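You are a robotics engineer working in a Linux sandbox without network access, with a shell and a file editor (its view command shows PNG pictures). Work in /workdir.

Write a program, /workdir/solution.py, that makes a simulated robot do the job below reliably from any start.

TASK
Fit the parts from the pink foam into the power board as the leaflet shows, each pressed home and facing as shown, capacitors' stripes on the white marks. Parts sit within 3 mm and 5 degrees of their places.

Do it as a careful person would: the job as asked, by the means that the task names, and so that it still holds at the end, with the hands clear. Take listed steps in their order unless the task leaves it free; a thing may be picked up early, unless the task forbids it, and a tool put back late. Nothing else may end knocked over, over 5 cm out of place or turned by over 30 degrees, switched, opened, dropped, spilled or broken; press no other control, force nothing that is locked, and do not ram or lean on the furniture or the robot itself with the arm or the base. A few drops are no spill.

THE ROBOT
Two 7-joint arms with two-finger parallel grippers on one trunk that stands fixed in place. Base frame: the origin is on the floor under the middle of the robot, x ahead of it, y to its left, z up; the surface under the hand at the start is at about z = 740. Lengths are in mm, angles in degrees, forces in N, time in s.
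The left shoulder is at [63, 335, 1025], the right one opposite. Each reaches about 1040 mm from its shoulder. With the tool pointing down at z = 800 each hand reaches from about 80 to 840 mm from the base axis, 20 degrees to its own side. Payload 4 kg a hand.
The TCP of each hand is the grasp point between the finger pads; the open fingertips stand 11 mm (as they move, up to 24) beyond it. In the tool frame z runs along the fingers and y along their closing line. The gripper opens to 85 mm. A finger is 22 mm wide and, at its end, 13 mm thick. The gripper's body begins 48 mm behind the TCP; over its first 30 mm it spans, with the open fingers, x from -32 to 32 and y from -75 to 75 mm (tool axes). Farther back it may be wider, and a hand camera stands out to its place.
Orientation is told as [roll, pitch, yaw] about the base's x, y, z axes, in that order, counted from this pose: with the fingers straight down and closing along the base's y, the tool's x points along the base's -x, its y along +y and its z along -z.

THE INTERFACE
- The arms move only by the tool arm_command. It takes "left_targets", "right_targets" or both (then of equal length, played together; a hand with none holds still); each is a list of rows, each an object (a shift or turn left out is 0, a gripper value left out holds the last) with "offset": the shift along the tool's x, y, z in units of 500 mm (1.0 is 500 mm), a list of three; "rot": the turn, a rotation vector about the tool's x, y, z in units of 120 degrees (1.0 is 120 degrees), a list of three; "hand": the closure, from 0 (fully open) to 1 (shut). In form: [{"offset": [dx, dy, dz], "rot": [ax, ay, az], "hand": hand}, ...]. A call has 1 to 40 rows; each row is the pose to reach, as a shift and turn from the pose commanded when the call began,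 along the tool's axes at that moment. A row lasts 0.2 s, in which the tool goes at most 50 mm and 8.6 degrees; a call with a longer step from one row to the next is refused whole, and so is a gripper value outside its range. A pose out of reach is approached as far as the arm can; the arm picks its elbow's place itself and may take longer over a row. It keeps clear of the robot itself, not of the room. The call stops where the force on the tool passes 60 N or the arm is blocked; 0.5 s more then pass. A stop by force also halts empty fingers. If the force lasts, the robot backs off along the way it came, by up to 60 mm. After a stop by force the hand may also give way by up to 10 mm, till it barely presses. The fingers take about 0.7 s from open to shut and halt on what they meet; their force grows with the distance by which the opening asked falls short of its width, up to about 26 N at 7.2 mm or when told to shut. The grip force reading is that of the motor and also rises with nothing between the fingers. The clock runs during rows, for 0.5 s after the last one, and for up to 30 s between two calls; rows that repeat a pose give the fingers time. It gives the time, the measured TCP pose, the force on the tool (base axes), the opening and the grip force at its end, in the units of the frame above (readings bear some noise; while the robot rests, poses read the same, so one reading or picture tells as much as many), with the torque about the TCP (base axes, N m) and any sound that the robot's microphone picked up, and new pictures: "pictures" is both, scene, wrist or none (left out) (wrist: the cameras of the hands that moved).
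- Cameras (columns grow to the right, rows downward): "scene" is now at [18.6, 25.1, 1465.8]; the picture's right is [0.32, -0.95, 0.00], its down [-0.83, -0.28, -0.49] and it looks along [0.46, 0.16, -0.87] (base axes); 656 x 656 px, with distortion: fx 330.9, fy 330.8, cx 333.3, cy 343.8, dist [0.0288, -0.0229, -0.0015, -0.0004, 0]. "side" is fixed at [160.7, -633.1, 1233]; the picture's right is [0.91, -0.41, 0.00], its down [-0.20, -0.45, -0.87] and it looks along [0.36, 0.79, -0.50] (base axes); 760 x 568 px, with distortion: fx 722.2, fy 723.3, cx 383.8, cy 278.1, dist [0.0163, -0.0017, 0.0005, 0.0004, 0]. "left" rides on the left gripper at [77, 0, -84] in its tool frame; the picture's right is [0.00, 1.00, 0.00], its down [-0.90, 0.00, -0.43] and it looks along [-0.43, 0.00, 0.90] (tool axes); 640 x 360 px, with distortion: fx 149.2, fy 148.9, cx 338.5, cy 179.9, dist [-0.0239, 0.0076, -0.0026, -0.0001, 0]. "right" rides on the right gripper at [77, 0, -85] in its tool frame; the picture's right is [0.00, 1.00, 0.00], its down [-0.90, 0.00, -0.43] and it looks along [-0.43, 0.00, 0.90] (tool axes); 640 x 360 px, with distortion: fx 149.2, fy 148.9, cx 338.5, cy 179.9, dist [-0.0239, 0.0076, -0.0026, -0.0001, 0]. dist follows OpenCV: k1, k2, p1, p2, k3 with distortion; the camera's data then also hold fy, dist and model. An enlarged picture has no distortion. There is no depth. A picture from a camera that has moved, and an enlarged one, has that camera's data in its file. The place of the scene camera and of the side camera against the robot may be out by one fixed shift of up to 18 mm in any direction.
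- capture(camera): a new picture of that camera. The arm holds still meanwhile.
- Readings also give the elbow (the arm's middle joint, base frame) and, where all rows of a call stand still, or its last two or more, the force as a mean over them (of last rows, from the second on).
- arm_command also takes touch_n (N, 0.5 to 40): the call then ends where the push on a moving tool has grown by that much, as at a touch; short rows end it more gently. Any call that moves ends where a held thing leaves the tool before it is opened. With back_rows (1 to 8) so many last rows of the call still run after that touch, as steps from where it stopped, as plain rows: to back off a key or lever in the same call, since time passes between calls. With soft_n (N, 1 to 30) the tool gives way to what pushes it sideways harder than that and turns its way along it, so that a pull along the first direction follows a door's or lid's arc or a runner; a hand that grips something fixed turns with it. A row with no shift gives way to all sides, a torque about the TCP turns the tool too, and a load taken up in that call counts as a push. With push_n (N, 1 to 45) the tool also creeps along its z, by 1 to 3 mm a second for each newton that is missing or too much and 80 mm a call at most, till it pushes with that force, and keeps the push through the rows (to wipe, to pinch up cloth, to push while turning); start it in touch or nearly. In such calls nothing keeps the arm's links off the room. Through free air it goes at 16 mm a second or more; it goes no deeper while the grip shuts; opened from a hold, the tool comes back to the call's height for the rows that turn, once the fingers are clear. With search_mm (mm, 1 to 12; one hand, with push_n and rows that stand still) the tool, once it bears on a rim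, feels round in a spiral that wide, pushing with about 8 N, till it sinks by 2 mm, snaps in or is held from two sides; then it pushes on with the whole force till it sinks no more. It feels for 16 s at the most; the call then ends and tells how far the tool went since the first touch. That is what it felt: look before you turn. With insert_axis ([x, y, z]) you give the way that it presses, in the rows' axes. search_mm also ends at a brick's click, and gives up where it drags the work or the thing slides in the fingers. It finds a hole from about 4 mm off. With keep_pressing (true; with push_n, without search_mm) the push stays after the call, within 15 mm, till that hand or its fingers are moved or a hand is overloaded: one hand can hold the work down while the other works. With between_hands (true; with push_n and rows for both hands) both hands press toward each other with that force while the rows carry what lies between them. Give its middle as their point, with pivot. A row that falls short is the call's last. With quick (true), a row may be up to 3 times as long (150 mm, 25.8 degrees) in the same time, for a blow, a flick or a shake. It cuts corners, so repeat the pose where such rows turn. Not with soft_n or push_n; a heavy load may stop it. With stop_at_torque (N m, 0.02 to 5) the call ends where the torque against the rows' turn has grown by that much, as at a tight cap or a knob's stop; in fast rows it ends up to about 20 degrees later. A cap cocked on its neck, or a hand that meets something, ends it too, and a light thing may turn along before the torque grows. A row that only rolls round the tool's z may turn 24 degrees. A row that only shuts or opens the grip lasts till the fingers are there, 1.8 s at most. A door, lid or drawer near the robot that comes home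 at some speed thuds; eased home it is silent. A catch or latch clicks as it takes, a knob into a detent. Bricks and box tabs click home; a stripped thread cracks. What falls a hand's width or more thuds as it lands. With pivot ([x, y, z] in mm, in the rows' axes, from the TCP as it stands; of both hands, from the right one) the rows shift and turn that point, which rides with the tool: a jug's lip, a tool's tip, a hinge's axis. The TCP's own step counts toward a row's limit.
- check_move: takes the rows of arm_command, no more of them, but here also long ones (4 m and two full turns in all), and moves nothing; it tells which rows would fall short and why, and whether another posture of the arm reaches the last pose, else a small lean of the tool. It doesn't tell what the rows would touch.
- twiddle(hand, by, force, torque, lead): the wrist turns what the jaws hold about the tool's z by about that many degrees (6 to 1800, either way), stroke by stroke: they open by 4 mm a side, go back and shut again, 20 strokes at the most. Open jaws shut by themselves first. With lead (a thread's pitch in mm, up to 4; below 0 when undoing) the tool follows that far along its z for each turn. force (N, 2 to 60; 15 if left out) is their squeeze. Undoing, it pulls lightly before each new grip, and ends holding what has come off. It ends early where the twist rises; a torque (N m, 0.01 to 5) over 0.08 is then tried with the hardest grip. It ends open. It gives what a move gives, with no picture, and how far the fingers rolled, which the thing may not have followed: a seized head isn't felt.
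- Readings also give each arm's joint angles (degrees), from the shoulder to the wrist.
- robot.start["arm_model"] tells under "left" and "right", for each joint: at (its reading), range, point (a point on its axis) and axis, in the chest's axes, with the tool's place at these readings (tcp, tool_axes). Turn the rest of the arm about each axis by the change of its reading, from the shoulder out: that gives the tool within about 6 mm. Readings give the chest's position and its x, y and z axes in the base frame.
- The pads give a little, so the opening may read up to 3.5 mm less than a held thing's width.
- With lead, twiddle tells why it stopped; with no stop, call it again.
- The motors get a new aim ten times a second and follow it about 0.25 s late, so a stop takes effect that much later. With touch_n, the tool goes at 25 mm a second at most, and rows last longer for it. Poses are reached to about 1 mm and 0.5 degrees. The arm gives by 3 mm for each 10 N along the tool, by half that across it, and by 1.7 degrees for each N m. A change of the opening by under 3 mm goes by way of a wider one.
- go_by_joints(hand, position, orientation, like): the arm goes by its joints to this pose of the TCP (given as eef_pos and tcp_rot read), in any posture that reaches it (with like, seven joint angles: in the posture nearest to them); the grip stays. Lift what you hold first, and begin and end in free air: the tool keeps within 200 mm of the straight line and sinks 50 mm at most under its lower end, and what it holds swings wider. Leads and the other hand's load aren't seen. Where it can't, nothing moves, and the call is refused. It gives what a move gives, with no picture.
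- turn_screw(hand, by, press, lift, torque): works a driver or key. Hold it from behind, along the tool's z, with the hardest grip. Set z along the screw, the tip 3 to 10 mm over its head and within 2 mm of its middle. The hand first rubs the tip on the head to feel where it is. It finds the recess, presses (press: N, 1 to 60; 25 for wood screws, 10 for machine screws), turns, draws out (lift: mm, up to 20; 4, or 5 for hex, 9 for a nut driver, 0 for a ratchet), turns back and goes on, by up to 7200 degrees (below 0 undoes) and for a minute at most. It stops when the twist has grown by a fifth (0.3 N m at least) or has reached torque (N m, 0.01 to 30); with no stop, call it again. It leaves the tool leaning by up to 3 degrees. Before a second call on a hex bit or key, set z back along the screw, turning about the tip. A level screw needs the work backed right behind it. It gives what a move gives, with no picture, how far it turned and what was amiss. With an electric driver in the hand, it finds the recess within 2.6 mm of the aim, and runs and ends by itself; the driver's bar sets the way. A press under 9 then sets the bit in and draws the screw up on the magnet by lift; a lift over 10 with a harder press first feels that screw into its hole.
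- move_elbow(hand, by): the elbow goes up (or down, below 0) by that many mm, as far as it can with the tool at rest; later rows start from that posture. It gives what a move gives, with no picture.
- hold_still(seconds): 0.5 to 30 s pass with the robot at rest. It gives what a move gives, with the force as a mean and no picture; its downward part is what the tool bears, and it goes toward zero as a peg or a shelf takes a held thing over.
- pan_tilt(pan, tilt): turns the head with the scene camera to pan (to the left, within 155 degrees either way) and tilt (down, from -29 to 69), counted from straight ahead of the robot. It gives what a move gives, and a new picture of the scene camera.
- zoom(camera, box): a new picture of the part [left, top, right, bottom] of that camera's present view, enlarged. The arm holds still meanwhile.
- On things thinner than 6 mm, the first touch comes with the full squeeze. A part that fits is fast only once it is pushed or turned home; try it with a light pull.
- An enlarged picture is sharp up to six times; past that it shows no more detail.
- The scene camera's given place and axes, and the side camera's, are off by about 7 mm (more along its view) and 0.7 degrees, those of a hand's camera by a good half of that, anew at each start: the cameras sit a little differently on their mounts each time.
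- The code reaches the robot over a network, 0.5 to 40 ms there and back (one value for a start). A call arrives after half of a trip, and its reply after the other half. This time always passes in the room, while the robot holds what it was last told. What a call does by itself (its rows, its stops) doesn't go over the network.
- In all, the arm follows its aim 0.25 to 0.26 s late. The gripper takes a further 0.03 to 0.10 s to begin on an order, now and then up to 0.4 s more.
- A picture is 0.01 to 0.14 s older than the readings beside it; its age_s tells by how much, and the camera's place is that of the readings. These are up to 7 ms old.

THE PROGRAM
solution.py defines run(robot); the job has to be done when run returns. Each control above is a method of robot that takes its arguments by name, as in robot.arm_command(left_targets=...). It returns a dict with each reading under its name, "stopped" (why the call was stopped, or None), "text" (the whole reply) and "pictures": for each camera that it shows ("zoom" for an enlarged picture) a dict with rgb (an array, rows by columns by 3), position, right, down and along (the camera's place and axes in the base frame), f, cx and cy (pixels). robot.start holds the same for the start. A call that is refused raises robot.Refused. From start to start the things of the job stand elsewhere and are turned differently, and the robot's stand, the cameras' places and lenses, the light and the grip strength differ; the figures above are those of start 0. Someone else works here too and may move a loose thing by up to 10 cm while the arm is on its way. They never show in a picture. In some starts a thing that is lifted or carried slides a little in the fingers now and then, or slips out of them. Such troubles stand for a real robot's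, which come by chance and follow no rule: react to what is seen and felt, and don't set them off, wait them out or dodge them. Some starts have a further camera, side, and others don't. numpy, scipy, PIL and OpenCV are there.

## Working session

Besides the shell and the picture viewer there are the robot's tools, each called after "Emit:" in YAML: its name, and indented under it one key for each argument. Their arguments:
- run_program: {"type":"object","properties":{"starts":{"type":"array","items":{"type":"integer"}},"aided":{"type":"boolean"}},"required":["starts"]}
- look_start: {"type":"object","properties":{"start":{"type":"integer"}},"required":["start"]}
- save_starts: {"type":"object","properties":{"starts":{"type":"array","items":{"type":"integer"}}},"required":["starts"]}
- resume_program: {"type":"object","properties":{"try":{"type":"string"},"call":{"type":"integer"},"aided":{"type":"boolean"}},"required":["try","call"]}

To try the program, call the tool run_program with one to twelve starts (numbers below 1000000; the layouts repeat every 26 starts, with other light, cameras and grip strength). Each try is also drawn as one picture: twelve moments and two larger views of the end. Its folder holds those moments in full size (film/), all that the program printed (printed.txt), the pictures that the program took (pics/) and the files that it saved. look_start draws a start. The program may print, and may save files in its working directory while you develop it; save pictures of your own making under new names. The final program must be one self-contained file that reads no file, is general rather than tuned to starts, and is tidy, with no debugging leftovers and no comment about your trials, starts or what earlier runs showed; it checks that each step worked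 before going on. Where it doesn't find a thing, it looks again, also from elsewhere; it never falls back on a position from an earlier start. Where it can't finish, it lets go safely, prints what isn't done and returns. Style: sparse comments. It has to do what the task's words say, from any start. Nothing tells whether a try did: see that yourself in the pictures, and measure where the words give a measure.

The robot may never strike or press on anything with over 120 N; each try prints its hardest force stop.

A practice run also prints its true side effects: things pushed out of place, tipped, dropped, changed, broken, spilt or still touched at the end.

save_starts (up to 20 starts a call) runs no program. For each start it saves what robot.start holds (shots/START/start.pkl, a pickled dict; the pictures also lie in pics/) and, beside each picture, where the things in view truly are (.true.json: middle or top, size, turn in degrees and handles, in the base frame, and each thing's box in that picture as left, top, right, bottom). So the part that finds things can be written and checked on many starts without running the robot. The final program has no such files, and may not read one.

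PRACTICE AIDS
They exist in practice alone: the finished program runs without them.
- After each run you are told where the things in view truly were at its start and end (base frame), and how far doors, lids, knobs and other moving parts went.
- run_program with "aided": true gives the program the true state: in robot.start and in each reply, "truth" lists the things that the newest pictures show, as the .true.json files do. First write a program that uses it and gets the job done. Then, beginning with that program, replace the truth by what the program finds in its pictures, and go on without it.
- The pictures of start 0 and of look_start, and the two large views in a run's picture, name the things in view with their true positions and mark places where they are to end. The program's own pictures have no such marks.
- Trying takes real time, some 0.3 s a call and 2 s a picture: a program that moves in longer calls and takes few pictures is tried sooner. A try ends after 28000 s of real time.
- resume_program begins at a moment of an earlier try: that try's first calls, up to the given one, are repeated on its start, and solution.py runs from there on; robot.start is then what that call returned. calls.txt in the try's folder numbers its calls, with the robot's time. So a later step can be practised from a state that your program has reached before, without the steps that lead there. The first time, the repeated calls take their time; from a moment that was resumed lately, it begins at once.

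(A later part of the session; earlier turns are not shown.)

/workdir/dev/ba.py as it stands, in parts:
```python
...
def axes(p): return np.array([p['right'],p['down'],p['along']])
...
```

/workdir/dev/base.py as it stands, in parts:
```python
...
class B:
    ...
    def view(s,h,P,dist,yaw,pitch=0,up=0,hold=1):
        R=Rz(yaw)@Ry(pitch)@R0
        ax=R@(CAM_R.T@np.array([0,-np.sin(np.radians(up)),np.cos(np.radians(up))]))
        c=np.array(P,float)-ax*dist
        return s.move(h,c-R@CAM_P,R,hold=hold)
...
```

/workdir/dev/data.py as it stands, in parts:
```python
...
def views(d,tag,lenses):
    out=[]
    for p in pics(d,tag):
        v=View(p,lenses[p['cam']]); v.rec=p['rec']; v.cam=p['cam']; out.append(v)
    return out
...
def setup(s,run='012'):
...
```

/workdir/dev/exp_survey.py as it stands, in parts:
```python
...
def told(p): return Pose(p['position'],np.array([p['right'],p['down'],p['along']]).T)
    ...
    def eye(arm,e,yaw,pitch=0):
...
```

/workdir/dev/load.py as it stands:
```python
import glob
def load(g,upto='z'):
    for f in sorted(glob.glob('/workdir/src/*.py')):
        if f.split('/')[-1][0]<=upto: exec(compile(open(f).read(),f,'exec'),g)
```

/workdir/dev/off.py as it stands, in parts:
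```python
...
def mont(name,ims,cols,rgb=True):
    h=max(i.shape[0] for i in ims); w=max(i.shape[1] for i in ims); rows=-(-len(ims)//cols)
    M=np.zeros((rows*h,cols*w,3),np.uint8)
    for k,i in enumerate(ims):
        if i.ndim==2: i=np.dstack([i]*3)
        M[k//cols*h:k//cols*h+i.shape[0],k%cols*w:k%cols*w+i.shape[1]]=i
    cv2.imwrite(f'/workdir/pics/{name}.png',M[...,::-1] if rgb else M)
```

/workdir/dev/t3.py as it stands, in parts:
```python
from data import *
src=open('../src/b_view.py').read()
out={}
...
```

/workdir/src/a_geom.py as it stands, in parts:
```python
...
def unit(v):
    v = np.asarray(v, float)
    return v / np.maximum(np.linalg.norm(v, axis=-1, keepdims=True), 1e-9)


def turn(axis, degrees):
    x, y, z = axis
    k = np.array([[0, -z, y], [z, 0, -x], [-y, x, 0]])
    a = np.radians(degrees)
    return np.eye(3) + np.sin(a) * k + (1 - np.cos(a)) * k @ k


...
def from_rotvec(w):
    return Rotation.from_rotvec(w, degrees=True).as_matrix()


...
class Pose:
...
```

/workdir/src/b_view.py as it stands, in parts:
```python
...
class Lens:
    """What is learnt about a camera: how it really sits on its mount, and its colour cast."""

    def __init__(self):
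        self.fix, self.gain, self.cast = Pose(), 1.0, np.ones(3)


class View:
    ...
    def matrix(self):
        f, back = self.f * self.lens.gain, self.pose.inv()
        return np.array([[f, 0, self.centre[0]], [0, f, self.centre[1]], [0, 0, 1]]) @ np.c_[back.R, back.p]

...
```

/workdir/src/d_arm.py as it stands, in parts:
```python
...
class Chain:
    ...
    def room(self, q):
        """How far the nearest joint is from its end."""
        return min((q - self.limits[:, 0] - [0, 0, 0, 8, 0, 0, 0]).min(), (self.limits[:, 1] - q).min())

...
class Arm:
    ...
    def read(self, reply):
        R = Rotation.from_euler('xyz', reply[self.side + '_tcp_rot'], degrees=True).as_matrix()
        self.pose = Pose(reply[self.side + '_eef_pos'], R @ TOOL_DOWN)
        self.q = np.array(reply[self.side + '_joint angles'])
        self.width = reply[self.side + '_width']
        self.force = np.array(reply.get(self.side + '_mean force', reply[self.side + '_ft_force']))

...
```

```bash
cd /workdir && python - <<'E'
s=open('src/b_view.py').read()
s=s.replace('''    """What is learnt about a camera: how it really sits on its mount, and its colour cast."""

    def __init__(self):
        self.fix, self.gain, self.cast = Pose(), 1.0, np.ones(3)''','''    """How a camera really sits on its mount, against what is told."""

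    def __init__(self):
        self.fix, self.gain = Pose(), 1.0''')
open('src/b_view.py','w').write(s)
E
cat > src/b_z_models.py <<'E'


# ---------------------------------------------------------------- models

PIN = 6.0

# Each paint: its colour in full light, its darkest shade, and how much it takes on the tints around it.
PAINTS = {
    'white': ((235, 230, 220), 0.45, 0.07), 'beige': ((240, 222, 160), 0.4, 0.06),
    'yellow': ((235, 195, 35), 0.45, 0.05), 'red': ((205, 50, 42), 0.4, 0.06),
    'cyan': ((40, 150, 190), 0.45, 0.05), 'blue': ((40, 65, 175), 0.4, 0.06),
    'green': ((45, 140, 70), 0.28, 0.07), 'black': ((52, 50, 48), 0.25, 0.05),
    'copper': ((175, 70, 18), 0.25, 0.08), 'brown': ((88, 54, 43), 0.4, 0.05),
    'metal': ((215, 210, 205), 0.35, 0.05),
}


class Solid:
    """A convex body of one paint."""

    def __init__(self, corners, paint=None, planes=None):
        self.corners, self.paint = np.asarray(corners, float), paint
        self.planes = np.unique(ConvexHull(corners).equations.round(5), axis=0) if planes is None else planes

    def placed(self, pose):
        normals = self.planes[:, :3] @ pose.R.T
        return Solid(pose(self.corners), self.paint, np.c_[normals, self.planes[:, 3] - normals @ pose.p])

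    def distance(self, points):
        """At most the distance of the points from the body; below 0 inside."""
        return (points @ self.planes[:, :3].T + self.planes[:, 3]).max(-1)


def block(xs, ys, zs, paint=None, bevel=0.0):
    spans = np.array([(-s / 2, s / 2) if np.isscalar(s) else s for s in (xs, ys, zs)], float)
    signs = np.array(list(itertools.product((-1, 1), repeat=3)))
    halves = np.abs(spans[:, 1] - spans[:, 0]) / 2 - bevel * (1 - np.eye(3))
    return Solid(spans.mean(1) + (signs[:, None] * halves).reshape(-1, 3), paint)


def lathe(profile, paint, pose=Pose(), angles=np.arange(0, 360, 15)):
    a = np.radians(angles)
    return Solid(pose(np.vstack([np.c_[r * np.cos(a), r * np.sin(a), 0 * a + z] for r, z in profile])), paint)


def plain_box(width, depth, height, paint, bevel):
    return [block(width, depth, (0, height), paint, bevel)]


def printed_box(width, depth, height, paint, ink):
    lines = [block(width * share, (y - depth / 20, y + depth / 20), (height - 0.5, height + 0.1), ink)
             for share, y in ((0.7, -0.22 * depth), (0.42, 0), (0.7, 0.22 * depth))]
    return plain_box(width, depth, height, paint, 0.9) + lines


def socket(width, paint):
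    walls = [block(width, (s * 4.2, s * 5), (2, 13), paint) for s in (-1, 1)]
    ends = [block((s * (width / 2 - 0.8), s * width / 2), 10, (2, 13), paint) for s in (-1, 1)]
    return [block(width, 10, (0, 2), paint)] + walls + ends


def can(width, height, paint):
    r = width / 2
    stripe = [(r + 0.1, 0.12 * height), (r + 0.1, height - 0.8), (r - 0.7, height + 0.1), (0.78 * r, height + 0.1)]
    return [lathe([(r - 0.6, 0), (r, 0.8), (r, height - 0.9), (r - 0.8, height)], paint),
            lathe([(0.76 * r, height - 1), (0.76 * r, height + 0.15)], 'metal'),
            lathe(stripe, 'white', angles=np.linspace(151, 209, 5))]


def choke():
    coil = lathe([(7.5, -10), (7.5, 10)], 'copper', Pose((0, 0, 13), turn(Y, 90)), np.arange(0, 360, 20))
    ends = [block((s * 10, s * 13), 18, (3, 24), 'black') for s in (-1, 1)]
    return [block(26, 18, (0, 3.5), 'black'), block(26, 9, (22, 25), 'black'),
            block(1.4, 17, (3, 22), 'black'), coil] + ends


def transformer(width, depth, height, paint):
    return [block(0.76 * width, depth, (0, 3.6), 'black'),
            block(0.68 * width, 0.95 * depth, (2, height), paint, 2),
            block(width - 0.4, 0.5 * depth, (0, 0.9 * height), 'black', 0.7),
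            block(width, 0.26 * depth, (0.1 * height, 0.9 * height + 0.3), paint),
            block(0.46 * width, (-0.4 * depth, -0.2 * depth), (height - 1, height + 0.15), 'white')]


def heat_sink():
    fins = [block((x - 0.6, x + 0.6), (1, 10), (0, 34), 'metal') for x in np.linspace(-19.4, 19.4, 7)]
    screw = lathe([(2.5, 6), (2.5, 7.5)], 'metal', Pose((0, 0, 16), turn(X, 90)), np.arange(0, 360, 45))
    return [block(40, 3, (0, 34), 'metal'), block(15, (-6, -1.5), (1, 21), 'black'), screw] + fins


class Kind:
    """A sort of part. Its frame is that of the board, with the origin under its body when it is home."""

    def __init__(self, name, body, pins, faces=False, rolls=False):
        self.name, self.body, self.faces, self.rolls = name, body, faces, rolls
        self.pins = np.array([(-pins / 2, 0), (pins / 2, 0)] if np.isscalar(pins) else pins, float)
        legs = [lathe([(0.15, -PIN), (0.65, 1.3 - PIN), (0.65, 0.5)], 'metal', Pose((*pin, 0)), np.arange(0, 360, 60))
                for pin in self.pins]
        self.solids = body + legs
        corners = np.vstack([solid.corners for solid in body])
        self.low, self.high = corners.min(0), corners.max(0)
        self.height = round(self.high[2])
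        self.bulk = Solid(corners)
        self.hull = Solid(np.vstack([solid.corners for solid in self.solids]))
        self.middle = (self.low + self.high) / 2
        self.radius = np.linalg.norm(self.hull.corners - self.middle, axis=1).max()
        self.paints = list(dict.fromkeys(solid.paint for solid in self.solids))
        self.stencils = None


KINDS = {
    'AC': Kind('mains connector', socket(14, 'white'), 8),
    'DC': Kind('output connector', socket(22, 'beige'), 16),
    'C4': Kind('film capacitor', printed_box(24, 9, 17, 'red', 'white'), 20),
    'CX': Kind('mains capacitor', printed_box(22, 11, 18, 'yellow', 'black'), 15),
    'BD': Kind('rectifier', printed_box(26, 6, 20, 'black', 'white'), 18),
    'RY': Kind('relay', printed_box(20, 15, 20, 'cyan', 'white'), 12),
    'C2': Kind('green capacitor', can(16, 25, 'green'), 7.5, faces=True, rolls=True),
    'C3': Kind('blue capacitor', can(13, 21, 'blue'), 5, faces=True, rolls=True),
    'LF': Kind('line choke', choke(), 18),
    'T1': Kind('main transformer', transformer(44, 48, 36, 'yellow'), [(-12, -20), (12, -20), (0, 20)], faces=True),
    'T2': Kind('standby transformer', transformer(23, 22, 20, 'green'), 13, faces=True),
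    'HS': Kind('heat sink', heat_sink(), 30, faces=True),
    'C1': Kind('bulk capacitor', can(30, 42, 'brown'), 10, faces=True, rolls=True),
}

# The places on the board, in the order of the leaflet's steps.
STEPS = [
    [('AC', -103, -62), ('DC', 104, 20)],
    [('C4', -50, -20), ('CX', -64, -62), ('CX', -98, 20)],
    [('BD', -50, 62), ('RY', -18, -62)],
    [('C3', 68, -62), ('C3', 102, -62), ('C2', 66, -20), ('C2', 102, -20), ('C2', 66, 20)],
    [('LF', -98, -20), ('LF', -98, 62)],
    [('T2', 28, -62), ('T1', 12, 0)],
    [('HS', 5, 62), ('HS', 75, 62)],
    [('C1', -48, 20)],
]
E
cat > src/c_fit.py <<'E'


# ---------------------------------------------------------------- fitting models to pictures

RANDOM = np.random.default_rng(0)


def colour_bins(rgb):
    coarse = (np.sqrt(np.clip(rgb, 0, 255) + 20.0) * 2.9 - 12.9).astype(np.int32)
    return (coarse[..., 0] * 36 + coarse[..., 1]) * 36 + coarse[..., 2]


def density(rgb):
    counts = np.bincount(colour_bins(rgb).ravel(), minlength=36 ** 3).astype(np.float32)
    return ndimage.gaussian_filter(counts.reshape(36, 36, 36), 0.55, truncate=2).ravel() / max(counts.sum(), 1)


def paint_density(colour, darkest, tint, n=60000):
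    shade = np.exp(RANDOM.uniform(np.log(darkest), np.log(1.35), (n, 1)))
    tints = np.exp(RANDOM.normal(0, tint, (n, 3)) * np.clip(1.6 - shade, 0.5, 1.2))
    sheen = RANDOM.exponential(0.04 * max(colour), (n, 1)) * shade ** 2
    return density(shade * tints * colour + sheen + RANDOM.normal(0, 3, (n, 3)))


DENSITY = {name: paint_density(*paint) for name, paint in PAINTS.items()}


def surroundings(pixels):
    """The density of colours that are no part: those given, also in shadow, and a little of any."""
    pixels = pixels[::max(len(pixels) // 4000, 1)]
    return density(np.vstack([pixels, pixels, pixels * 0.8, pixels * 0.6])) + 3e-5


def likeness(bins, paints, background):
    """From -1 to 1: how much more the pixels look like one of the paints than like the background."""
    own, other = np.max([DENSITY[paint] for paint in paints], 0)[bins], background[bins]
    return (own - other) / (own + other)


def blur(image, pixels):
    return cv2.GaussianBlur(image, (0, 0), max(pixels, 0.3))


class Window:
    """A small square picture from the eye, centred on a target, with step mm to a pixel there."""

    def __init__(self, eye, target, reach, step):
        along = unit(target - eye)
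        right = unit(np.cross(along, (0.3, 0.2, 1) if abs(along[2]) < 0.8 else (1, 0.3, 0.2)))
        self.eye, self.step, self.half = eye, step, int(reach / step)
        self.size, self.range = 2 * self.half + 1, np.linalg.norm(target - eye)
        f = self.range / step
        K = np.array([[f, 0, self.half], [0, f, self.half], [0, 0, 1]]) @ [right, np.cross(along, right), along]
        self.matrix, self.to_ray = np.c_[K, -K @ eye], np.linalg.inv(K)

    def draw(self, solids):
        """For each pixel the inverse depth, the index of the solid in front (else -1) and its normal."""
        n = self.size
        near, owner, normal = np.zeros((n, n), np.float32), np.full((n, n), -1), np.zeros((n, n, 3), np.float32)
        for index, solid in enumerate(solids):
            q = solid.corners @ self.matrix[:, :3].T + self.matrix[:, 3]
            low, high = np.zeros(2, int), np.full(2, n)
            if q[:, 2].min() > 1:
                uv = q[:, :2] / q[:, 2:]
                low, high = np.clip(uv.min(0), 0, n).astype(int), np.clip(uv.max(0) + 1, 0, n).astype(int)
            above = solid.planes[:, :3] @ self.eye + solid.planes[:, 3] + 1e-7
            front = above > 0
            if (low >= high).any() or not front.any():
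                continue
            a, b, c = (-(solid.planes[:, :3] @ self.to_ray).T / above).astype(np.float32)[..., None, None]
            u, v = (np.arange(low[k], high[k], dtype=np.float32) for k in (0, 1))
            s = a * u + (b * v[:, None] + c)
            enter, cut = s[front], np.s_[low[1]:high[1], low[0]:high[0]]
            first = enter.min(0)
            hit = (first > s[~front].max(0)) & (first > near[cut])
            near[cut][hit], owner[cut][hit] = first[hit], index
            normal[cut][hit] = solid.planes[front, :3][enter[:, hit].argmin(0)]
        return near, owner, normal


def stencil(kind, eye, band, count, covers=(), step=None):
    """Probes of a part seen from the eye (in its frame): place, channel, and weight above or below 0.

    Channel 0 tells edges, 1 any paint of the part, and the others one paint each.
    """
    window = Window(eye, kind.middle, 1.08 * kind.radius + 2.5 * band, step or max(band / 2.5, kind.radius / 45))
    near, owner, normal = window.draw(kind.solids)
    paint = np.array([kind.paints.index(solid.paint) for solid in kind.solids] + [-1])[owner]
    edges = np.zeros(near.shape, np.float32)
    for a, b in ((np.s_[1:], np.s_[:-1]), (np.s_[:, 1:], np.s_[:, :-1])):
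        jump = np.abs(near[a] - near[b]) * window.range ** 2 > 1.5 + 3 * window.step
        edge = (paint[a] != paint[b]) | jump | (paint[a] >= 0) & ((normal[a] * normal[b]).sum(-1) < 0.8)
        edges[a] += edge
        edges[b] += edge
    wide = band / window.step
    inside = (owner >= 0).astype(np.float32)
    layers = [blur(np.minimum(edges, 1), 0.4 * wide), inside]
    layers += [(paint == k).astype(np.float32) for k in range(len(kind.paints))]
    weights = np.array([layer - share * blur(layer, wide) for layer, share in zip(layers, [1] + [0.9] * 9)])
    weights[0] *= EDGE_SHARE * np.abs(weights[1:]).sum() / np.abs(weights[0]).sum()
    spread = (blur(near, wide) + 1e-9 / window.range) / (blur(inside, wide) + 1e-9)
    near = np.where(owner >= 0, near, spread)
    total = np.abs(weights).sum()
    if covers:
        hidden = (window.draw(covers)[0] > near).astype(np.uint8)
        weights *= cv2.dilate(hidden, np.ones((2 * int(wide / 2) + 3,) * 2)) == 0
    sums = np.cumsum(np.abs(weights), dtype=float)
    picks = np.searchsorted(sums, (np.arange(count) + RANDOM.random(count)) * sums[-1] / count)
    channel, v, u = np.unravel_index(np.minimum(picks, len(sums) - 1), weights.shape)
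    points = eye + np.c_[u, v, np.ones(count)] @ window.to_ray.T / near[v, u, None]
    weight = np.sign(weights[channel, v, u]) * sums[-1] / total / count
    return np.c_[points, np.ones(count)].T.astype(np.float32), channel.astype(np.float32), weight.astype(np.float32)


EDGE_SHARE = 0.5


class Sight:
    """What one view shows around a point, in the channels of a kind's stencils."""

    def __init__(self, view, kind, centre, slack=6, others=()):
        self.view, self.kind = view, kind
        scale = view.scale(centre)
        reach = 1.25 * kind.radius + slack + 6
        self.window = window = Window(view.pose.p, centre, reach, max(0.9 / scale, reach / 85))
        H, size = view.matrix[:, :3] @ window.to_ray, (window.size,) * 2
        warp = lambda image, **border: cv2.warpPerspective(
            image, H, size, flags=cv2.INTER_LINEAR | cv2.WARP_INVERSE_MAP, **border)
        self.rgb = warp(blur(view.rgb, 0.4 * window.step * scale), borderMode=cv2.BORDER_REPLICATE)
        seen = warp(np.ones(view.rgb.shape[:2], np.float32)) > 0.99
        self.covers = [solid for hand in view.hands for solid in hand] + list(others)
        far = np.hypot(*(np.indices(size) - window.half)) * window.step > kind.radius + slack / 2
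        bins, background = colour_bins(self.rgb), surroundings(self.rgb[far & seen])
        log = blur(np.log(self.rgb + np.float32(25)), 0.7)
        slope = np.sqrt((cv2.Sobel(log, -1, 1, 0) ** 2 + cv2.Sobel(log, -1, 0, 1) ** 2).mean(-1))
        maps = [2 * slope / (slope + 0.25) - 1, likeness(bins, kind.paints, background)]
        maps += [likeness(bins, [paint], background) for paint in kind.paints]
        seen[[0, -1]] = seen[:, [0, -1]] = False
        self.maps, self.seen = np.array(maps, np.float32), seen

    def soften(self, mm):
        self.stack = np.vstack([blur(layer, mm / self.window.step) * self.seen for layer in self.maps])

    def score(self, frames, points, channel, weight):
        """How well the probes agree with the picture, for each of the 4 x 4 frames."""
        q = (self.window.matrix @ frames).astype(np.float32) @ points
        v = np.clip(q[:, 1] / q[:, 2], 0, self.window.size - 1) + channel * self.window.size
        return (cv2.remap(self.stack, q[:, 0] / q[:, 2], v, cv2.INTER_LINEAR) * weight).sum(-1)


def frames_of(kind, turns, middles):
    frames = np.tile(np.eye(4), (len(middles), 1, 1))
    frames[:, :3, :3], frames[:, :3, 3] = turns, middles - turns @ kind.middle
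    return frames


def sphere(n):
    z, a = 1 - (2 * np.arange(n) + 1) / n, np.arange(n) * np.pi * (3 - 5 ** 0.5)
    return np.c_[np.sqrt(1 - z * z) * np.cos(a), np.sqrt(1 - z * z) * np.sin(a), z]


DIRECTIONS = sphere(200)


def rough_score(kind, sights, turns, middles):
    band = 1 + kind.radius / 16
    if kind.stencils is None:
        made = [stencil(kind, kind.middle + 280 * d, band, 160, step=kind.radius / 26) for d in DIRECTIONS]
        kind.stencils = [np.array(part) for part in zip(*made)]
    frames, total = frames_of(kind, turns, middles), 0
    for sight in sights:
        pick = (((sight.window.eye - middles)[:, None] @ turns)[:, 0] @ DIRECTIONS.T).argmax(1)
        total += sight.score(frames, *(part[pick] for part in kind.stencils))
    return total / len(sights)


def search(kind, sights, spot, floor, slack=4, n=2400):
    """The best pose of a part near a spot, with no other guess. floor gives the height that bears it."""
    for sight in sights:
        sight.soften(0.6 + kind.radius / 50)
    rests = Rotation.from_rotvec([[0, 0, 0], [180, 0, 0], [0, 90, 0], [0, -90, 0]] + 2 * [[90, 0, 0], [-90, 0, 0]],
                                 degrees=True)[RANDOM.integers(0, 8, n)]
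    spin = lambda: Rotation.from_rotvec(RANDOM.uniform(0, 2 * np.pi, (n, 1)) * Z)
    turns = (spin() * (rests * spin() if kind.rolls else rests)).as_matrix()
    odd = np.arange(n) % 3 == 0
    turns[odd] = Rotation.from_quat(RANDOM.normal(size=(odd.sum(), 4))).as_matrix()
    middles = spot + RANDOM.normal(0, slack, (n, 3))
    drop = -(turns[:, 2] @ (kind.hull.corners - kind.middle).T).min(1)
    levels = floor(middles + RANDOM.normal(0, 8, (n, 3)))
    sunk = (turns[:, 2, 2] > 0.9) * RANDOM.choice([0, PIN], n)
    middles[:, 2] = levels + drop - sunk + odd * RANDOM.uniform(0, 4, n)
    scores = rough_score(kind, sights, turns, middles)
    for keep, brood, size in ((90, 10, 1.0), (50, 14, 0.75), (24, 22, 0.55), (12, 30, 0.4), (5, 50, 0.25)):
        order, kept = np.argsort(-scores)[:600], []
        while len(order) and len(kept) < keep:
            kept.append(order[0])
            alike = np.einsum('nij,ij->n', turns[order], turns[order[0]]) > 1 + 2 * np.cos(np.radians(18))
            order = order[~alike | (np.linalg.norm(middles[order] - middles[order[0]], axis=1) > 4)]
        parents = np.repeat(kept, brood)
        twist = Rotation.from_rotvec(RANDOM.normal(0, size, (len(parents), 3)) * [7, 7, 10], degrees=True)
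        new = twist.as_matrix() @ turns[parents], middles[parents] + RANDOM.normal(0, 1.8 * size, (len(parents), 3))
        scores = np.r_[scores[kept], rough_score(kind, sights, *new)]
        turns, middles = np.vstack([turns[kept], new[0]]), np.vstack([middles[kept], new[1]])
    frame = frames_of(kind, turns, middles)[scores.argmax()]
    return Pose(frame[:3, 3], frame[:3, :3]), scores.max()


def refine(kind, sights, pose, spread=(2, 2, 2, 6, 6, 6), axes=np.eye(3), bands=(2.0, 1.2, 0.8), pull=0.002):
    """Improves a pose by the cross-entropy method. spread is its doubt along and about the axes."""
    spread, start = np.array(spread, float), pose(kind.middle)
    mean, cover = np.zeros(6), np.eye(6)

    def frames(x):
        twist = Rotation.from_rotvec((x[:, 3:] * spread[3:]) @ axes.T, degrees=True).as_matrix()
        return frames_of(kind, twist @ pose.R, start + (x[:, :3] * spread[:3]) @ axes.T)

    def pose_at(x):
        frame = frames(x[None])[0]
        return Pose(frame[:3, 3], frame[:3, :3])

    for band in bands:
        back, probes = pose_at(mean).inv(), []
        for sight in sights:
            wide = max(band, 1.6 * sight.window.step)
            sight.soften(0.3 * wide)
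            covers = [solid.placed(back) for solid in sight.covers]
            probes.append(stencil(kind, back(sight.window.eye), wide, 1800 // (len(sights) + 1) + 200, covers))
        shown = sum(np.abs(weight).sum() for _, _, weight in probes) + 1e-6
        agree = lambda f: sum(sight.score(f, *probe) for sight, probe in zip(sights, probes)) / shown
        for _ in range(5):
            x = RANDOM.normal(size=(40, 6)) @ np.linalg.cholesky(cover).T
            x = mean + np.vstack([x, -x])
            best = x[np.argsort(pull * (x ** 2).sum(1) - agree(frames(x)))[:14]]
            cover = 0.45 * cover + 0.55 * (best - mean).T @ (best - mean) / len(best) + 1e-5 * np.eye(6)
            mean = best.mean(0)
        cover = 1.5 * cover
    return pose_at(mean), float(agree(frames(mean[None]))[0])
E
cat >> dev/data.py <<'E'
NAMES={('mains connector',14):'AC',('output connector',22):'DC',('film capacitor',24):'C4',('mains capacitor',22):'CX',('rectifier',26):'BD',('relay',20):'RY',('electrolytic capacitor',16):'C2',('electrolytic capacitor',13):'C3',('line choke',26):'LF',('standby transformer',23):'T2'}
def key(t): return NAMES.get((t['name'],int(t['size'][0])))
def overlay(view,kind,pose,reach=None,size=250,extra=(),centre=None):
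    reach=reach or kind.radius*1.15
    w=Window(view.pose.p,pose(kind.middle) if centre is None else centre,reach,reach/(size//2)*0.9999); 
    im=cv2.warpPerspective(view.rgb,view.matrix[:,:3]@w.to_ray,(w.size,)*2,flags=cv2.INTER_CUBIC|cv2.WARP_INVERSE_MAP)
    near,owner,normal=w.draw([s.placed(pose) for s in kind.solids]+list(extra))
    e=np.zeros(near.shape,bool)
    for a,b in((np.s_[1:],np.s_[:-1]),(np.s_[:,1:],np.s_[:,:-1])):
        e[a]|=(owner[a]!=owner[b])|((owner[a]>=0)&((normal[a]*normal[b]).sum(-1)<0.8))
    im[e]=(im[e]*0.4+np.array([255,0,255])*0.6).astype(np.uint8)
    return im
def text(im,t,y=12): cv2.putText(im,t,(2,y),0,0.42,(0,0,0),3); cv2.putText(im,t,(2,y),0,0.42,(255,255,255),1); return im
E
cat > dev/t5.py <<'E'
from data import *
P={10:dict(T1=(234,-228,762),HSs=(469,4,765),HS=(303,73,748),C1=(513,-272,755),LF=(501,-151,749),T2=(226,87,751),DC=(512,-344,745),AC=(361,-285,745),C2=(353,-129,765)),
   20:dict(T2=(526,-73,762)),1:dict(T1=(455,-407,762),AC=(531,-140,747),LF=(272,-174,749),T2=(487,23,751))}
ims=[]; out={}
for s in P:
    d,T,L,F,O=setup(s)
    for n,p in P[s].items():
        k=KINDS[n[:2]]; V=views(f'013_start{s}',n,L); p=np.array(p,float); t=time.time()
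        S=[Sight(v,k,p) for v in V]; t1=time.time()
        pose,sc=search(k,S,p,lambda m:np.full(len(m),747. if n in('HSs','C2') else 740.)); t2=time.time()
        pose,sc2=refine(k,S,pose); t3=time.time()
        out[s,n]=(pose.p,pose.R)
        print(s,n,'%.2f %.2f'%(sc,sc2),pose(k.middle),pose.R[2],'%.2f %.2f %.2f'%(t1-t,t2-t1,t3-t2))
        ims+=[overlay(v,k,pose) for v in V[:3]]
pickle.dump(out,open('/tmp/closeposes.pkl','wb'))
mont('a',ims,9)
E
cd dev && OMP_NUM_THREADS=1 python t5.py
```

```text
10 T1 0.35 0.30 [ 234.65 -226.16  758.58] [-0.01 -0.07  1.  ] 0.02 0.77 0.08
10 HSs 0.20 0.13 [465.07  12.29 770.8 ] [0.03 0.06 1.  ] 0.03 0.89 0.12
10 HS 0.30 0.29 [301.39  71.79 747.75] [ 0.01  1.   -0.02] 0.03 0.14 0.12
10 C1 0.33 0.30 [ 510.53 -272.81  755.79] [-0.1  -1.    0.02] 0.03 0.71 0.10
10 LF 0.34 0.29 [ 496.93 -150.91  749.27] [ 0.   -1.   -0.02] 0.04 0.77 0.13
10 T2 0.35 0.35 [223.42  89.19 751.3 ] [-0.01 -1.   -0.02] 0.04 0.84 0.11
10 DC 0.44 0.47 [ 511.35 -346.8   745.86] [-0.01 -1.    0.02] 0.03 0.73 0.08
10 AC 0.42 0.44 [ 359.85 -287.43  745.75] [-0.02 -1.    0.  ] 0.03 0.65 0.08
10 C2 0.18 0.03 [ 352.39 -129.02  767.44] [0.02 0.01 1.  ] 0.03 0.64 0.09
20 T2 0.23 0.24 [526.23 -72.11 764.14] [-0.05  0.06  1.  ] 0.04 0.12 0.12
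1 T1 0.33 0.27 [ 455.31 -408.61  757.88] [ 0.   -0.03  1.  ] 0.03 0.10 0.11
1 AC 0.25 0.25 [ 534.48 -138.06  747.83] [ 0.02 -0.02  1.  ] 0.05 0.17 0.10
1 LF 0.33 0.31 [ 271.85 -176.32  749.29] [-0.   -1.   -0.01] 0.02 0.08 0.08
1 T2 0.36 0.35 [484.84  24.22 751.06] [ 0.   -1.   -0.02] 0.04 0.10 0.13
```

View /workdir/pics/a.png

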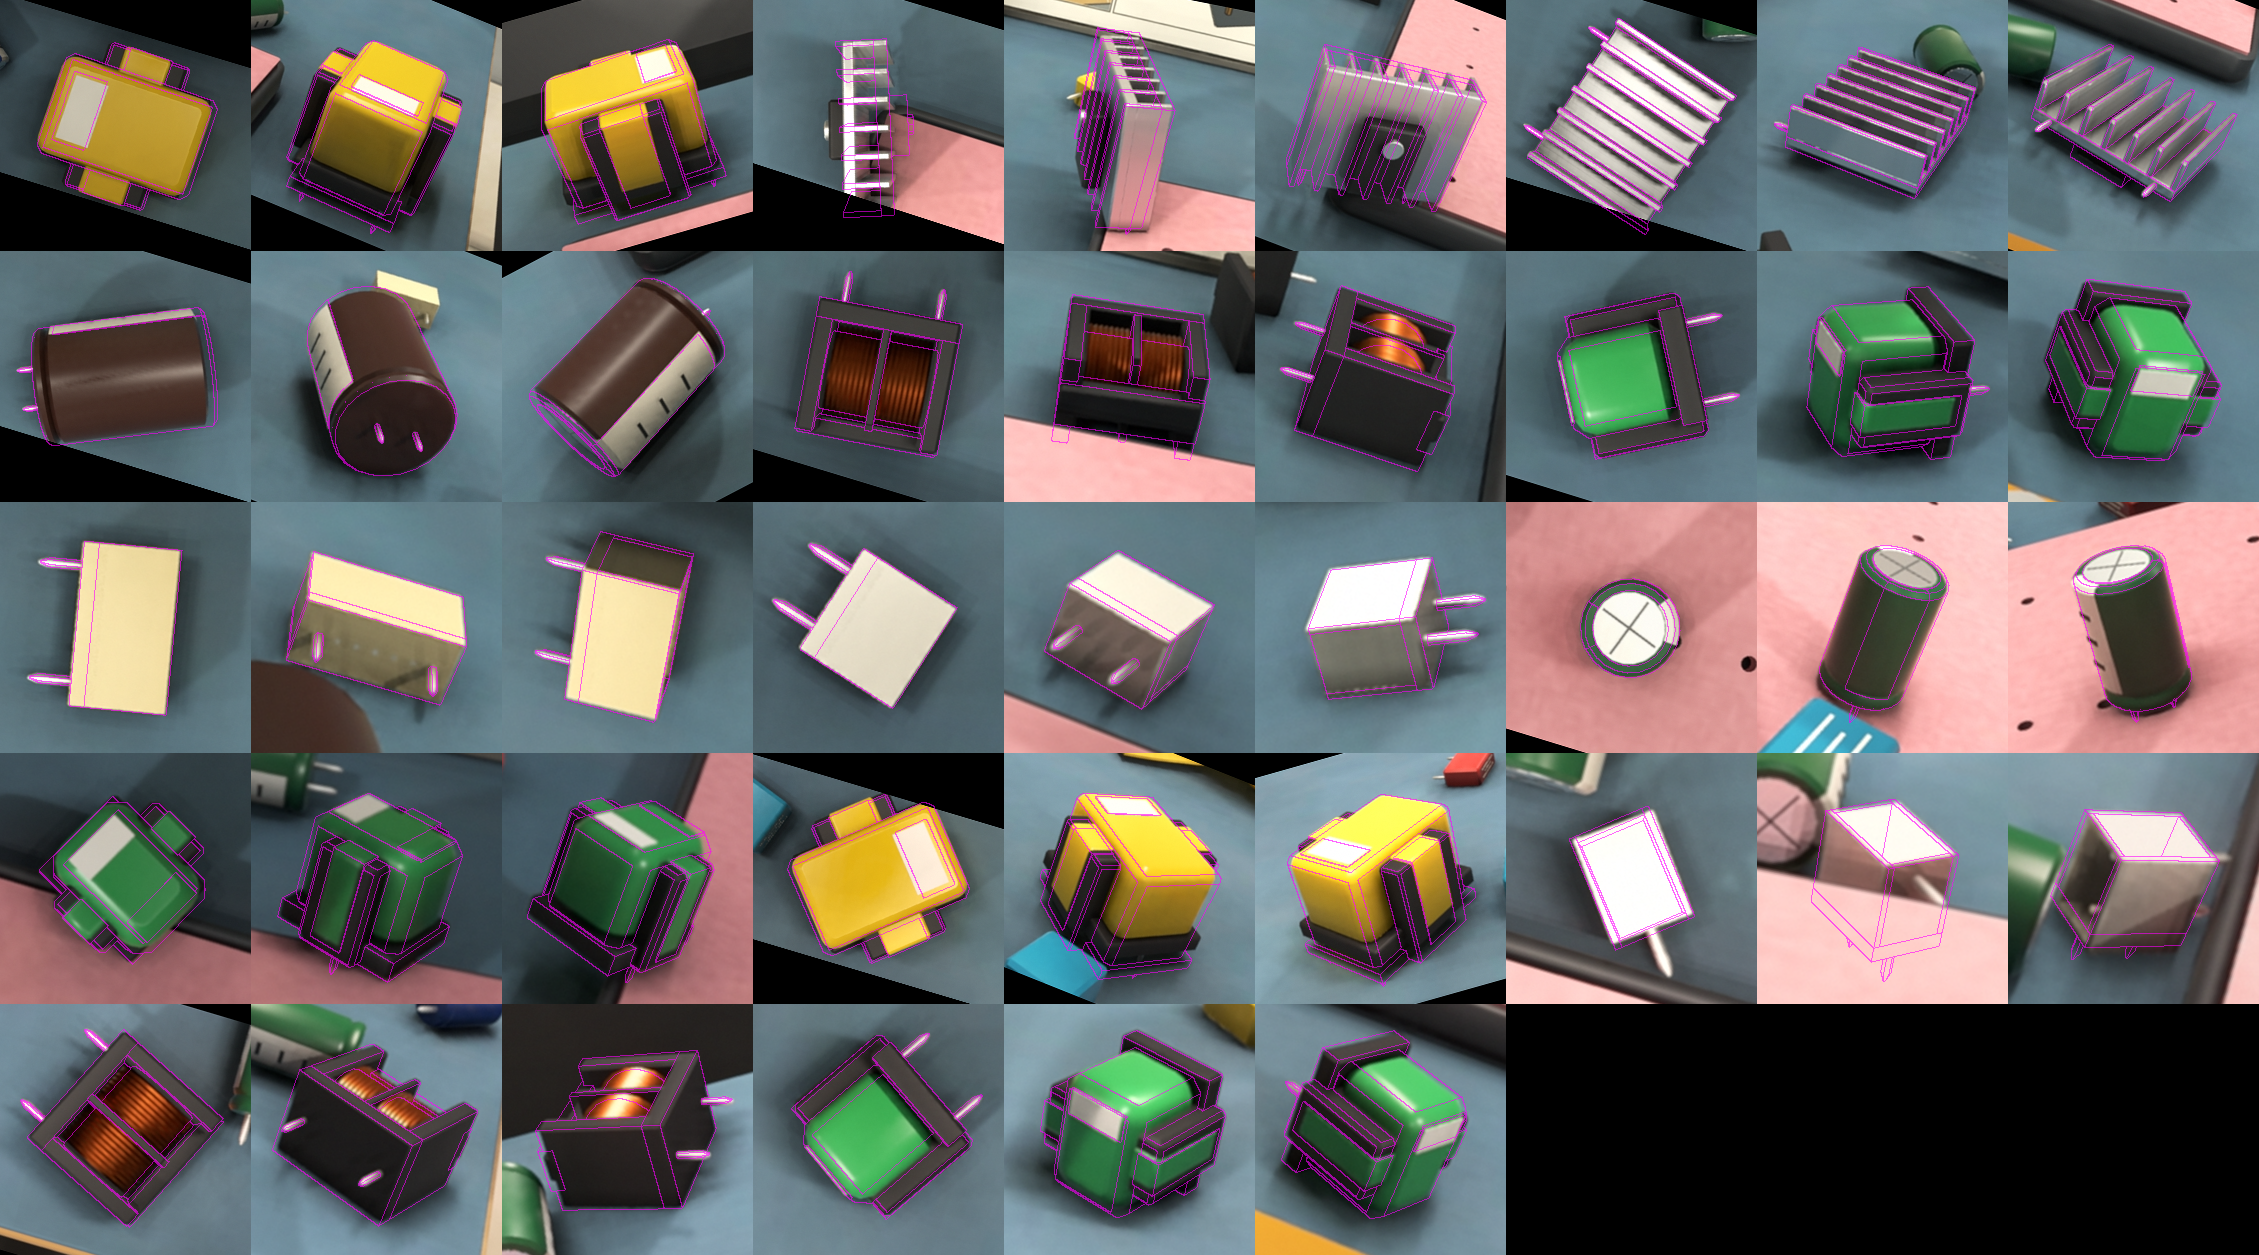

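```bash
cd /workdir && python - <<'E'
s=open('src/c_fit.py').read()
s=s.replace('''    tints = np.exp(RANDOM.normal(0, tint, (n, 3)) * np.clip(1.6 - shade, 0.5, 1.2))
''','''    bounce = BOUNCES[RANDOM.integers(0, len(BOUNCES), n)] * RANDOM.random((n, 1))
    tints = np.exp((RANDOM.normal(0, tint, (n, 3)) + bounce) * np.clip(1.6 - shade, 0.5, 1.2))
''')
s=s.replace('''RANDOM = np.random.default_rng(0)
''','''RANDOM = np.random.default_rng(0)
BOUNCES = np.log([(1, 1, 1), (1, 1, 1), (0.88, 1.02, 1.1), (1.28, 0.86, 0.87), (1.2, 1.0, 0.7)])
''')
s+='''

def lookalikes(kind, pose, turns_over):
    """Poses in which the part fills nearly the same room."""
    spins = [turn(Z, a) for a in (range(0, 360, 45) if kind.rolls else (0, 180) if kind.faces else (0,))]
    if turns_over:
        size, swaps = kind.high - kind.low, []
        for R in Rotation.create_group('O').as_matrix():
            if np.abs(np.abs(R) @ size - size).max() < 0.25 * size.max() and \\
                    not any(np.allclose(R, other @ turn(Z, 180)) or kind.rolls and np.allclose(R @ Z, other @ Z)
                            for other in swaps):
                swaps.append(R)
        spins = [swap @ spin for swap in swaps for spin in spins]
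    return [pose @ Pose(kind.middle - R @ kind.middle, R) for R in spins]


def settle(kind, sights, pose, turns_over=True, **doubt):
    """The best of a pose and its lookalikes, its score, and by how much it beats the next one."""
    tries = [refine(kind, sights, other, bands=(2.0, 1.4), **doubt) for other in lookalikes(kind, pose, turns_over)]
    tries.sort(key=lambda result: -result[1])
    best = tries[0][0]
    rivals = [score for other, score in tries if differ(kind, best, other) > 50]
    return (*refine(kind, sights, best, **dict(doubt, spread=0.4 * np.array(doubt.get('spread', SPREAD))), bands=(1.1, 0.8)),
            tries[0][1] - max(rivals, default=0))


def differ(kind, a, b):
    """The angle between two poses of a part, but for a half turn that changes nothing."""
    return min(a.gap(b)[1], 180 if kind.faces else a.gap(b @ Pose(R=turn(Z, 180)))[1])
'''
s=s.replace("spread=(2, 2, 2, 6, 6, 6), axes","spread=SPREAD, axes").replace("def refine(","SPREAD = (2, 2, 2, 6, 6, 8)\n\n\ndef refine(")
open('src/c_fit.py','w').write(s)
s=open('src/b_z_models.py').read()
s=s.replace("can(30, 42,","can(30, 40,").replace("transformer(44, 48, 36,","transformer(44, 48, 32,").replace("(0, 34), 'metal'","(0, 33), 'metal'")
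open('src/b_z_models.py','w').write(s)
s=open('dev/t5.py').read()
s=s.replace("pose,sc2=refine(k,S,pose)","pose,sc2,mg=settle(k,S,pose)").replace("'%.2f %.2f'%(sc,sc2)","'%.2f %.2f %.2f'%(sc,sc2,mg)").replace("S=[Sight(v,k,p) for v in V]","S=[Sight(v,k,p,others=[block((F[0]-98,F[0]+98),(F[1]-133,F[1]+133),(740,753))]) for v in V]")
open('dev/t5.py','w').write(s)
E
cd dev; export OMP_NUM_THREADS=1; python t5.py
cat > t6.py <<'E'
from data import *
P=pickle.load(open('/tmp/closeposes.pkl','rb'))
def tr(p,paint):
    W,D,H,bw,bh,cw,cd,bev,kd,kh,td,t0,lw,l0,l1=p
    return [block(bw,D,(0,bh),'black'),block(cw,cd,(2,H),paint,bev),block(W-.4,kd,(0,kh),'black',.7),block(W,td,(t0,kh+.3),paint),block(lw,(-l0,-l1),(H-1,H+.15),'white')]
def hs(p):
    W,H,t,fl,ft,tw,td,t0,t1,sz,y0=p
    fins=[block((x-ft/2,x+ft/2),(y0,fl),(0,H),'metal') for x in np.linspace(-W/2+ft/2,W/2-ft/2,7)]
    screw=lathe([(2.3,td-.5),(2.3,td+1.5)],'metal',Pose((0,0,sz),turn(X,90)),np.arange(0,360,45))
    return [block(W,(y0-t/2,y0+t/2),(0,H),'metal'),block(tw,(-td,y0),(t0,t1),'black'),screw]+fins
def lf(p):
    r,cz,e,eh,bh,tb,t0,dv,dh=p
    coil=lathe([(r,-10),(r,10)],'copper',Pose((0,0,cz),turn(Y,90)),np.arange(0,360,20))
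    return [block(26,18,(0,bh),'black'),block(26,tb,(t0,25),'black'),block(1.4,dv,(3,dh),'black'),coil]+[block((s*e,s*13),18,(3,eh),'black') for s in(-1,1)]
M={'T1':(lambda p:tr(p,'yellow'),[44,48,32,34,3.6,30,46,2,24,29,12.5,3,20,19,9.5]),'T2':(lambda p:tr(p,'green'),[23,22,20,17.5,3.6,15.6,21,2,11,18,5.7,2,10.6,8.8,4.4]),
 'HS':(hs,[40,33,3,10,1.2,15,6,1,21,16,0]),'LF':(lf,[7.5,13,10,24,3.5,9,22,17,22]),'C1':(lambda p:can(p[0],p[1],'brown'),[30,40])}
for name in sys.argv[1:]:
    f,p=M[name]; p=np.array(p,float); k0=KINDS[name]; D=[]
    for (s,n),q in P.items():
        if n[:2]!=name: continue
        d,T,L,F,O=setup(s); q=Pose(*q)
        D.append([[Sight(v,k0,q(k0.middle),others=[block((F[0]-98,F[0]+98),(F[1]-133,F[1]+133),(740,753))]) for v in views(f'013_start{s}',n,L)],q])
    def mk(p):
        k=Kind('x',f(p),k0.pins); k.middle,k.radius=k0.middle,k0.radius; return k
    def obj(p):
        k=mk(p); t=0
        for S,q in D:
            fr=np.eye(4); fr[:3,:3],fr[:3,3]=q.R,q.p; b=q.inv()
            for s in S: t+=s.score(fr[None],*stencil(k,b(s.window.eye),1.0,5000,[c.placed(b) for c in s.covers],step=0.3 if k.radius<25 else .45))[0]
        return t
    for it in range(3):
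        for e in D: e[1]=refine(mk(p),e[0],e[1],spread=(1,1,1,2,2,2),bands=(1.2,1.))[0]
        for i in range(len(p)):
            st=np.array([-2,-1,0,1,2])*(0.7,0.4,0.3)[it]; v=[]
            for x in st:
                q=p.copy(); q[i]+=x; v.append(obj(q) if (q[i]>0 or name=='HS') else -9)
            v=np.array(v); w=np.exp((v-v.max())/0.01); p[i]+=w@st/w.sum()
        print(name,np.round(p,1).tolist(),round(obj(p),2))
    k=mk(p); print([round(q(k.hull.corners)[:,2].min(),1) for S,q in D])
    mont('m'+name,[overlay(s.view,k,q,size=330) for S,q in D for s in S][:10],5)
E
(python t6.py T1 LF C1 &  python t6.py T2 HS; wait)
```

```text
10 T1 0.35 0.31 0.07 [ 234.34 -226.06  759.97] [-0.02 -0.06  1.  ] 0.03 0.78 0.82
10 HSs 0.28 0.26 0.06 [462.88  16.08 771.28] [0.03 0.01 1.  ] 0.04 0.88 0.90
10 HS 0.31 0.29 0.03 [301.38  71.83 747.87] [-0.    1.   -0.01] 0.04 0.15 0.77
10 C1 0.36 0.36 0.06 [ 510.33 -271.92  755.51] [-0.12 -0.99  0.01] 0.03 0.74 1.19
10 LF 0.33 0.30 0.09 [ 497.01 -150.94  749.34] [-0.01 -1.   -0.03] 0.04 0.73 0.39
10 T2 0.39 0.33 0.05 [223.38  89.23 751.27] [-0.   -1.   -0.02] 0.04 0.75 1.91
10 DC 0.41 0.49 0.03 [ 511.33 -346.78  745.86] [0.   1.   0.03] 0.03 0.69 0.29
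10 AC 0.40 0.43 0.06 [ 359.79 -287.4   745.8 ] [ 0.  1. -0.] 0.03 0.68 0.40
10 C2 0.21 0.11 0.03 [ 352.34 -129.03  767.49] [-0.01 -0.01  1.  ] 0.03 0.66 1.10
20 T2 0.29 0.33 0.04 [526.09 -72.12 764.16] [ 0.04 -0.09  0.99] 0.04 0.12 1.98
1 T1 0.36 0.29 0.05 [ 455.89 -408.59  759.81] [ 0.01 -0.06  1.  ] 0.03 0.10 1.08
1 AC 0.29 0.36 0.02 [ 534.31 -138.04  747.54] [ 1.   -0.01  0.  ] 0.04 0.11 0.49
1 LF 0.37 0.29 0.11 [ 271.85 -176.36  749.43] [-0.  1.  0.] 0.03 0.10 0.32
1 T2 0.36 0.37 0.01 [484.82  24.43 751.03] [-0.   -1.   -0.02] 0.05 0.16 1.71
T1 [44.0, 48.0, 32.0, 33.3, 4.2, 28.6, 44.6, 2.3, 24.0, 28.9, 13.2, 3.3, 19.5, 18.7, 8.8] 2.22
T1 [43.9, 47.7, 32.2, 32.6, 4.6, 28.3, 44.3, 2.4, 24.1, 28.6, 13.6, 3.9, 18.9, 18.3, 8.2] 2.37
T1 [43.9, 48.1, 32.3, 32.1, 4.8, 28.5, 43.8, 2.8, 24.2, 28.6, 13.5, 3.9, 19.0, 18.3, 8.1] 2.41
[np.float64(737.5), np.float64(737.5)]
LF [8.2, 12.5, 9.3, 23.7, 4.3, 7.6, 21.1, 17.8, 21.7] 2.8
LF [8.6, 12.5, 9.0, 23.4, 4.4, 6.9, 21.0, 18.3, 21.7] 2.87
LF [8.8, 12.6, 9.0, 23.4, 4.5, 6.6, 20.9, 18.2, 21.7] 2.86
[np.float64(739.9), np.float64(740.0)]
C1 [29.3, 39.7] 1.53
C1 [29.1, 39.4] 1.55
C1 [29.1, 39.4] 1.53
[np.float64(741.3)]
T2 [23.0, 21.1, 20.0, 17.5, 4.3, 14.2, 19.8, 2.0, 10.3, 17.3, 5.6, 3.3, 10.0, 8.2, 3.7] 5.56
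T2 [23.0, 21.0, 20.0, 17.5, 4.3, 14.3, 19.5, 2.1, 10.6, 17.4, 5.3, 3.1, 10.1, 8.2, 3.6] 5.7
T2 [23.0, 20.8, 20.0, 17.3, 4.2, 14.6, 19.5, 2.2, 10.9, 17.4, 5.2, 2.8, 10.2, 8.2, 3.5] 5.7
[np.float64(741.0), np.float64(748.1), np.float64(740.7)]
HS [39.3, 33.0, 2.4, 9.5, 1.3, 15.2, 6.0, 1.5, 22.3, 17.4, 0.0] 2.79
HS [39.3, 33.0, 2.2, 9.3, 1.2, 15.4, 6.0, 1.9, 22.3, 17.6, 0.3] 2.98
HS [39.5, 33.2, 2.3, 9.3, 1.0, 15.1, 6.0, 1.9, 22.7, 17.6, 0.5] 3.0
[np.float64(748.3), np.float64(739.9)]
```

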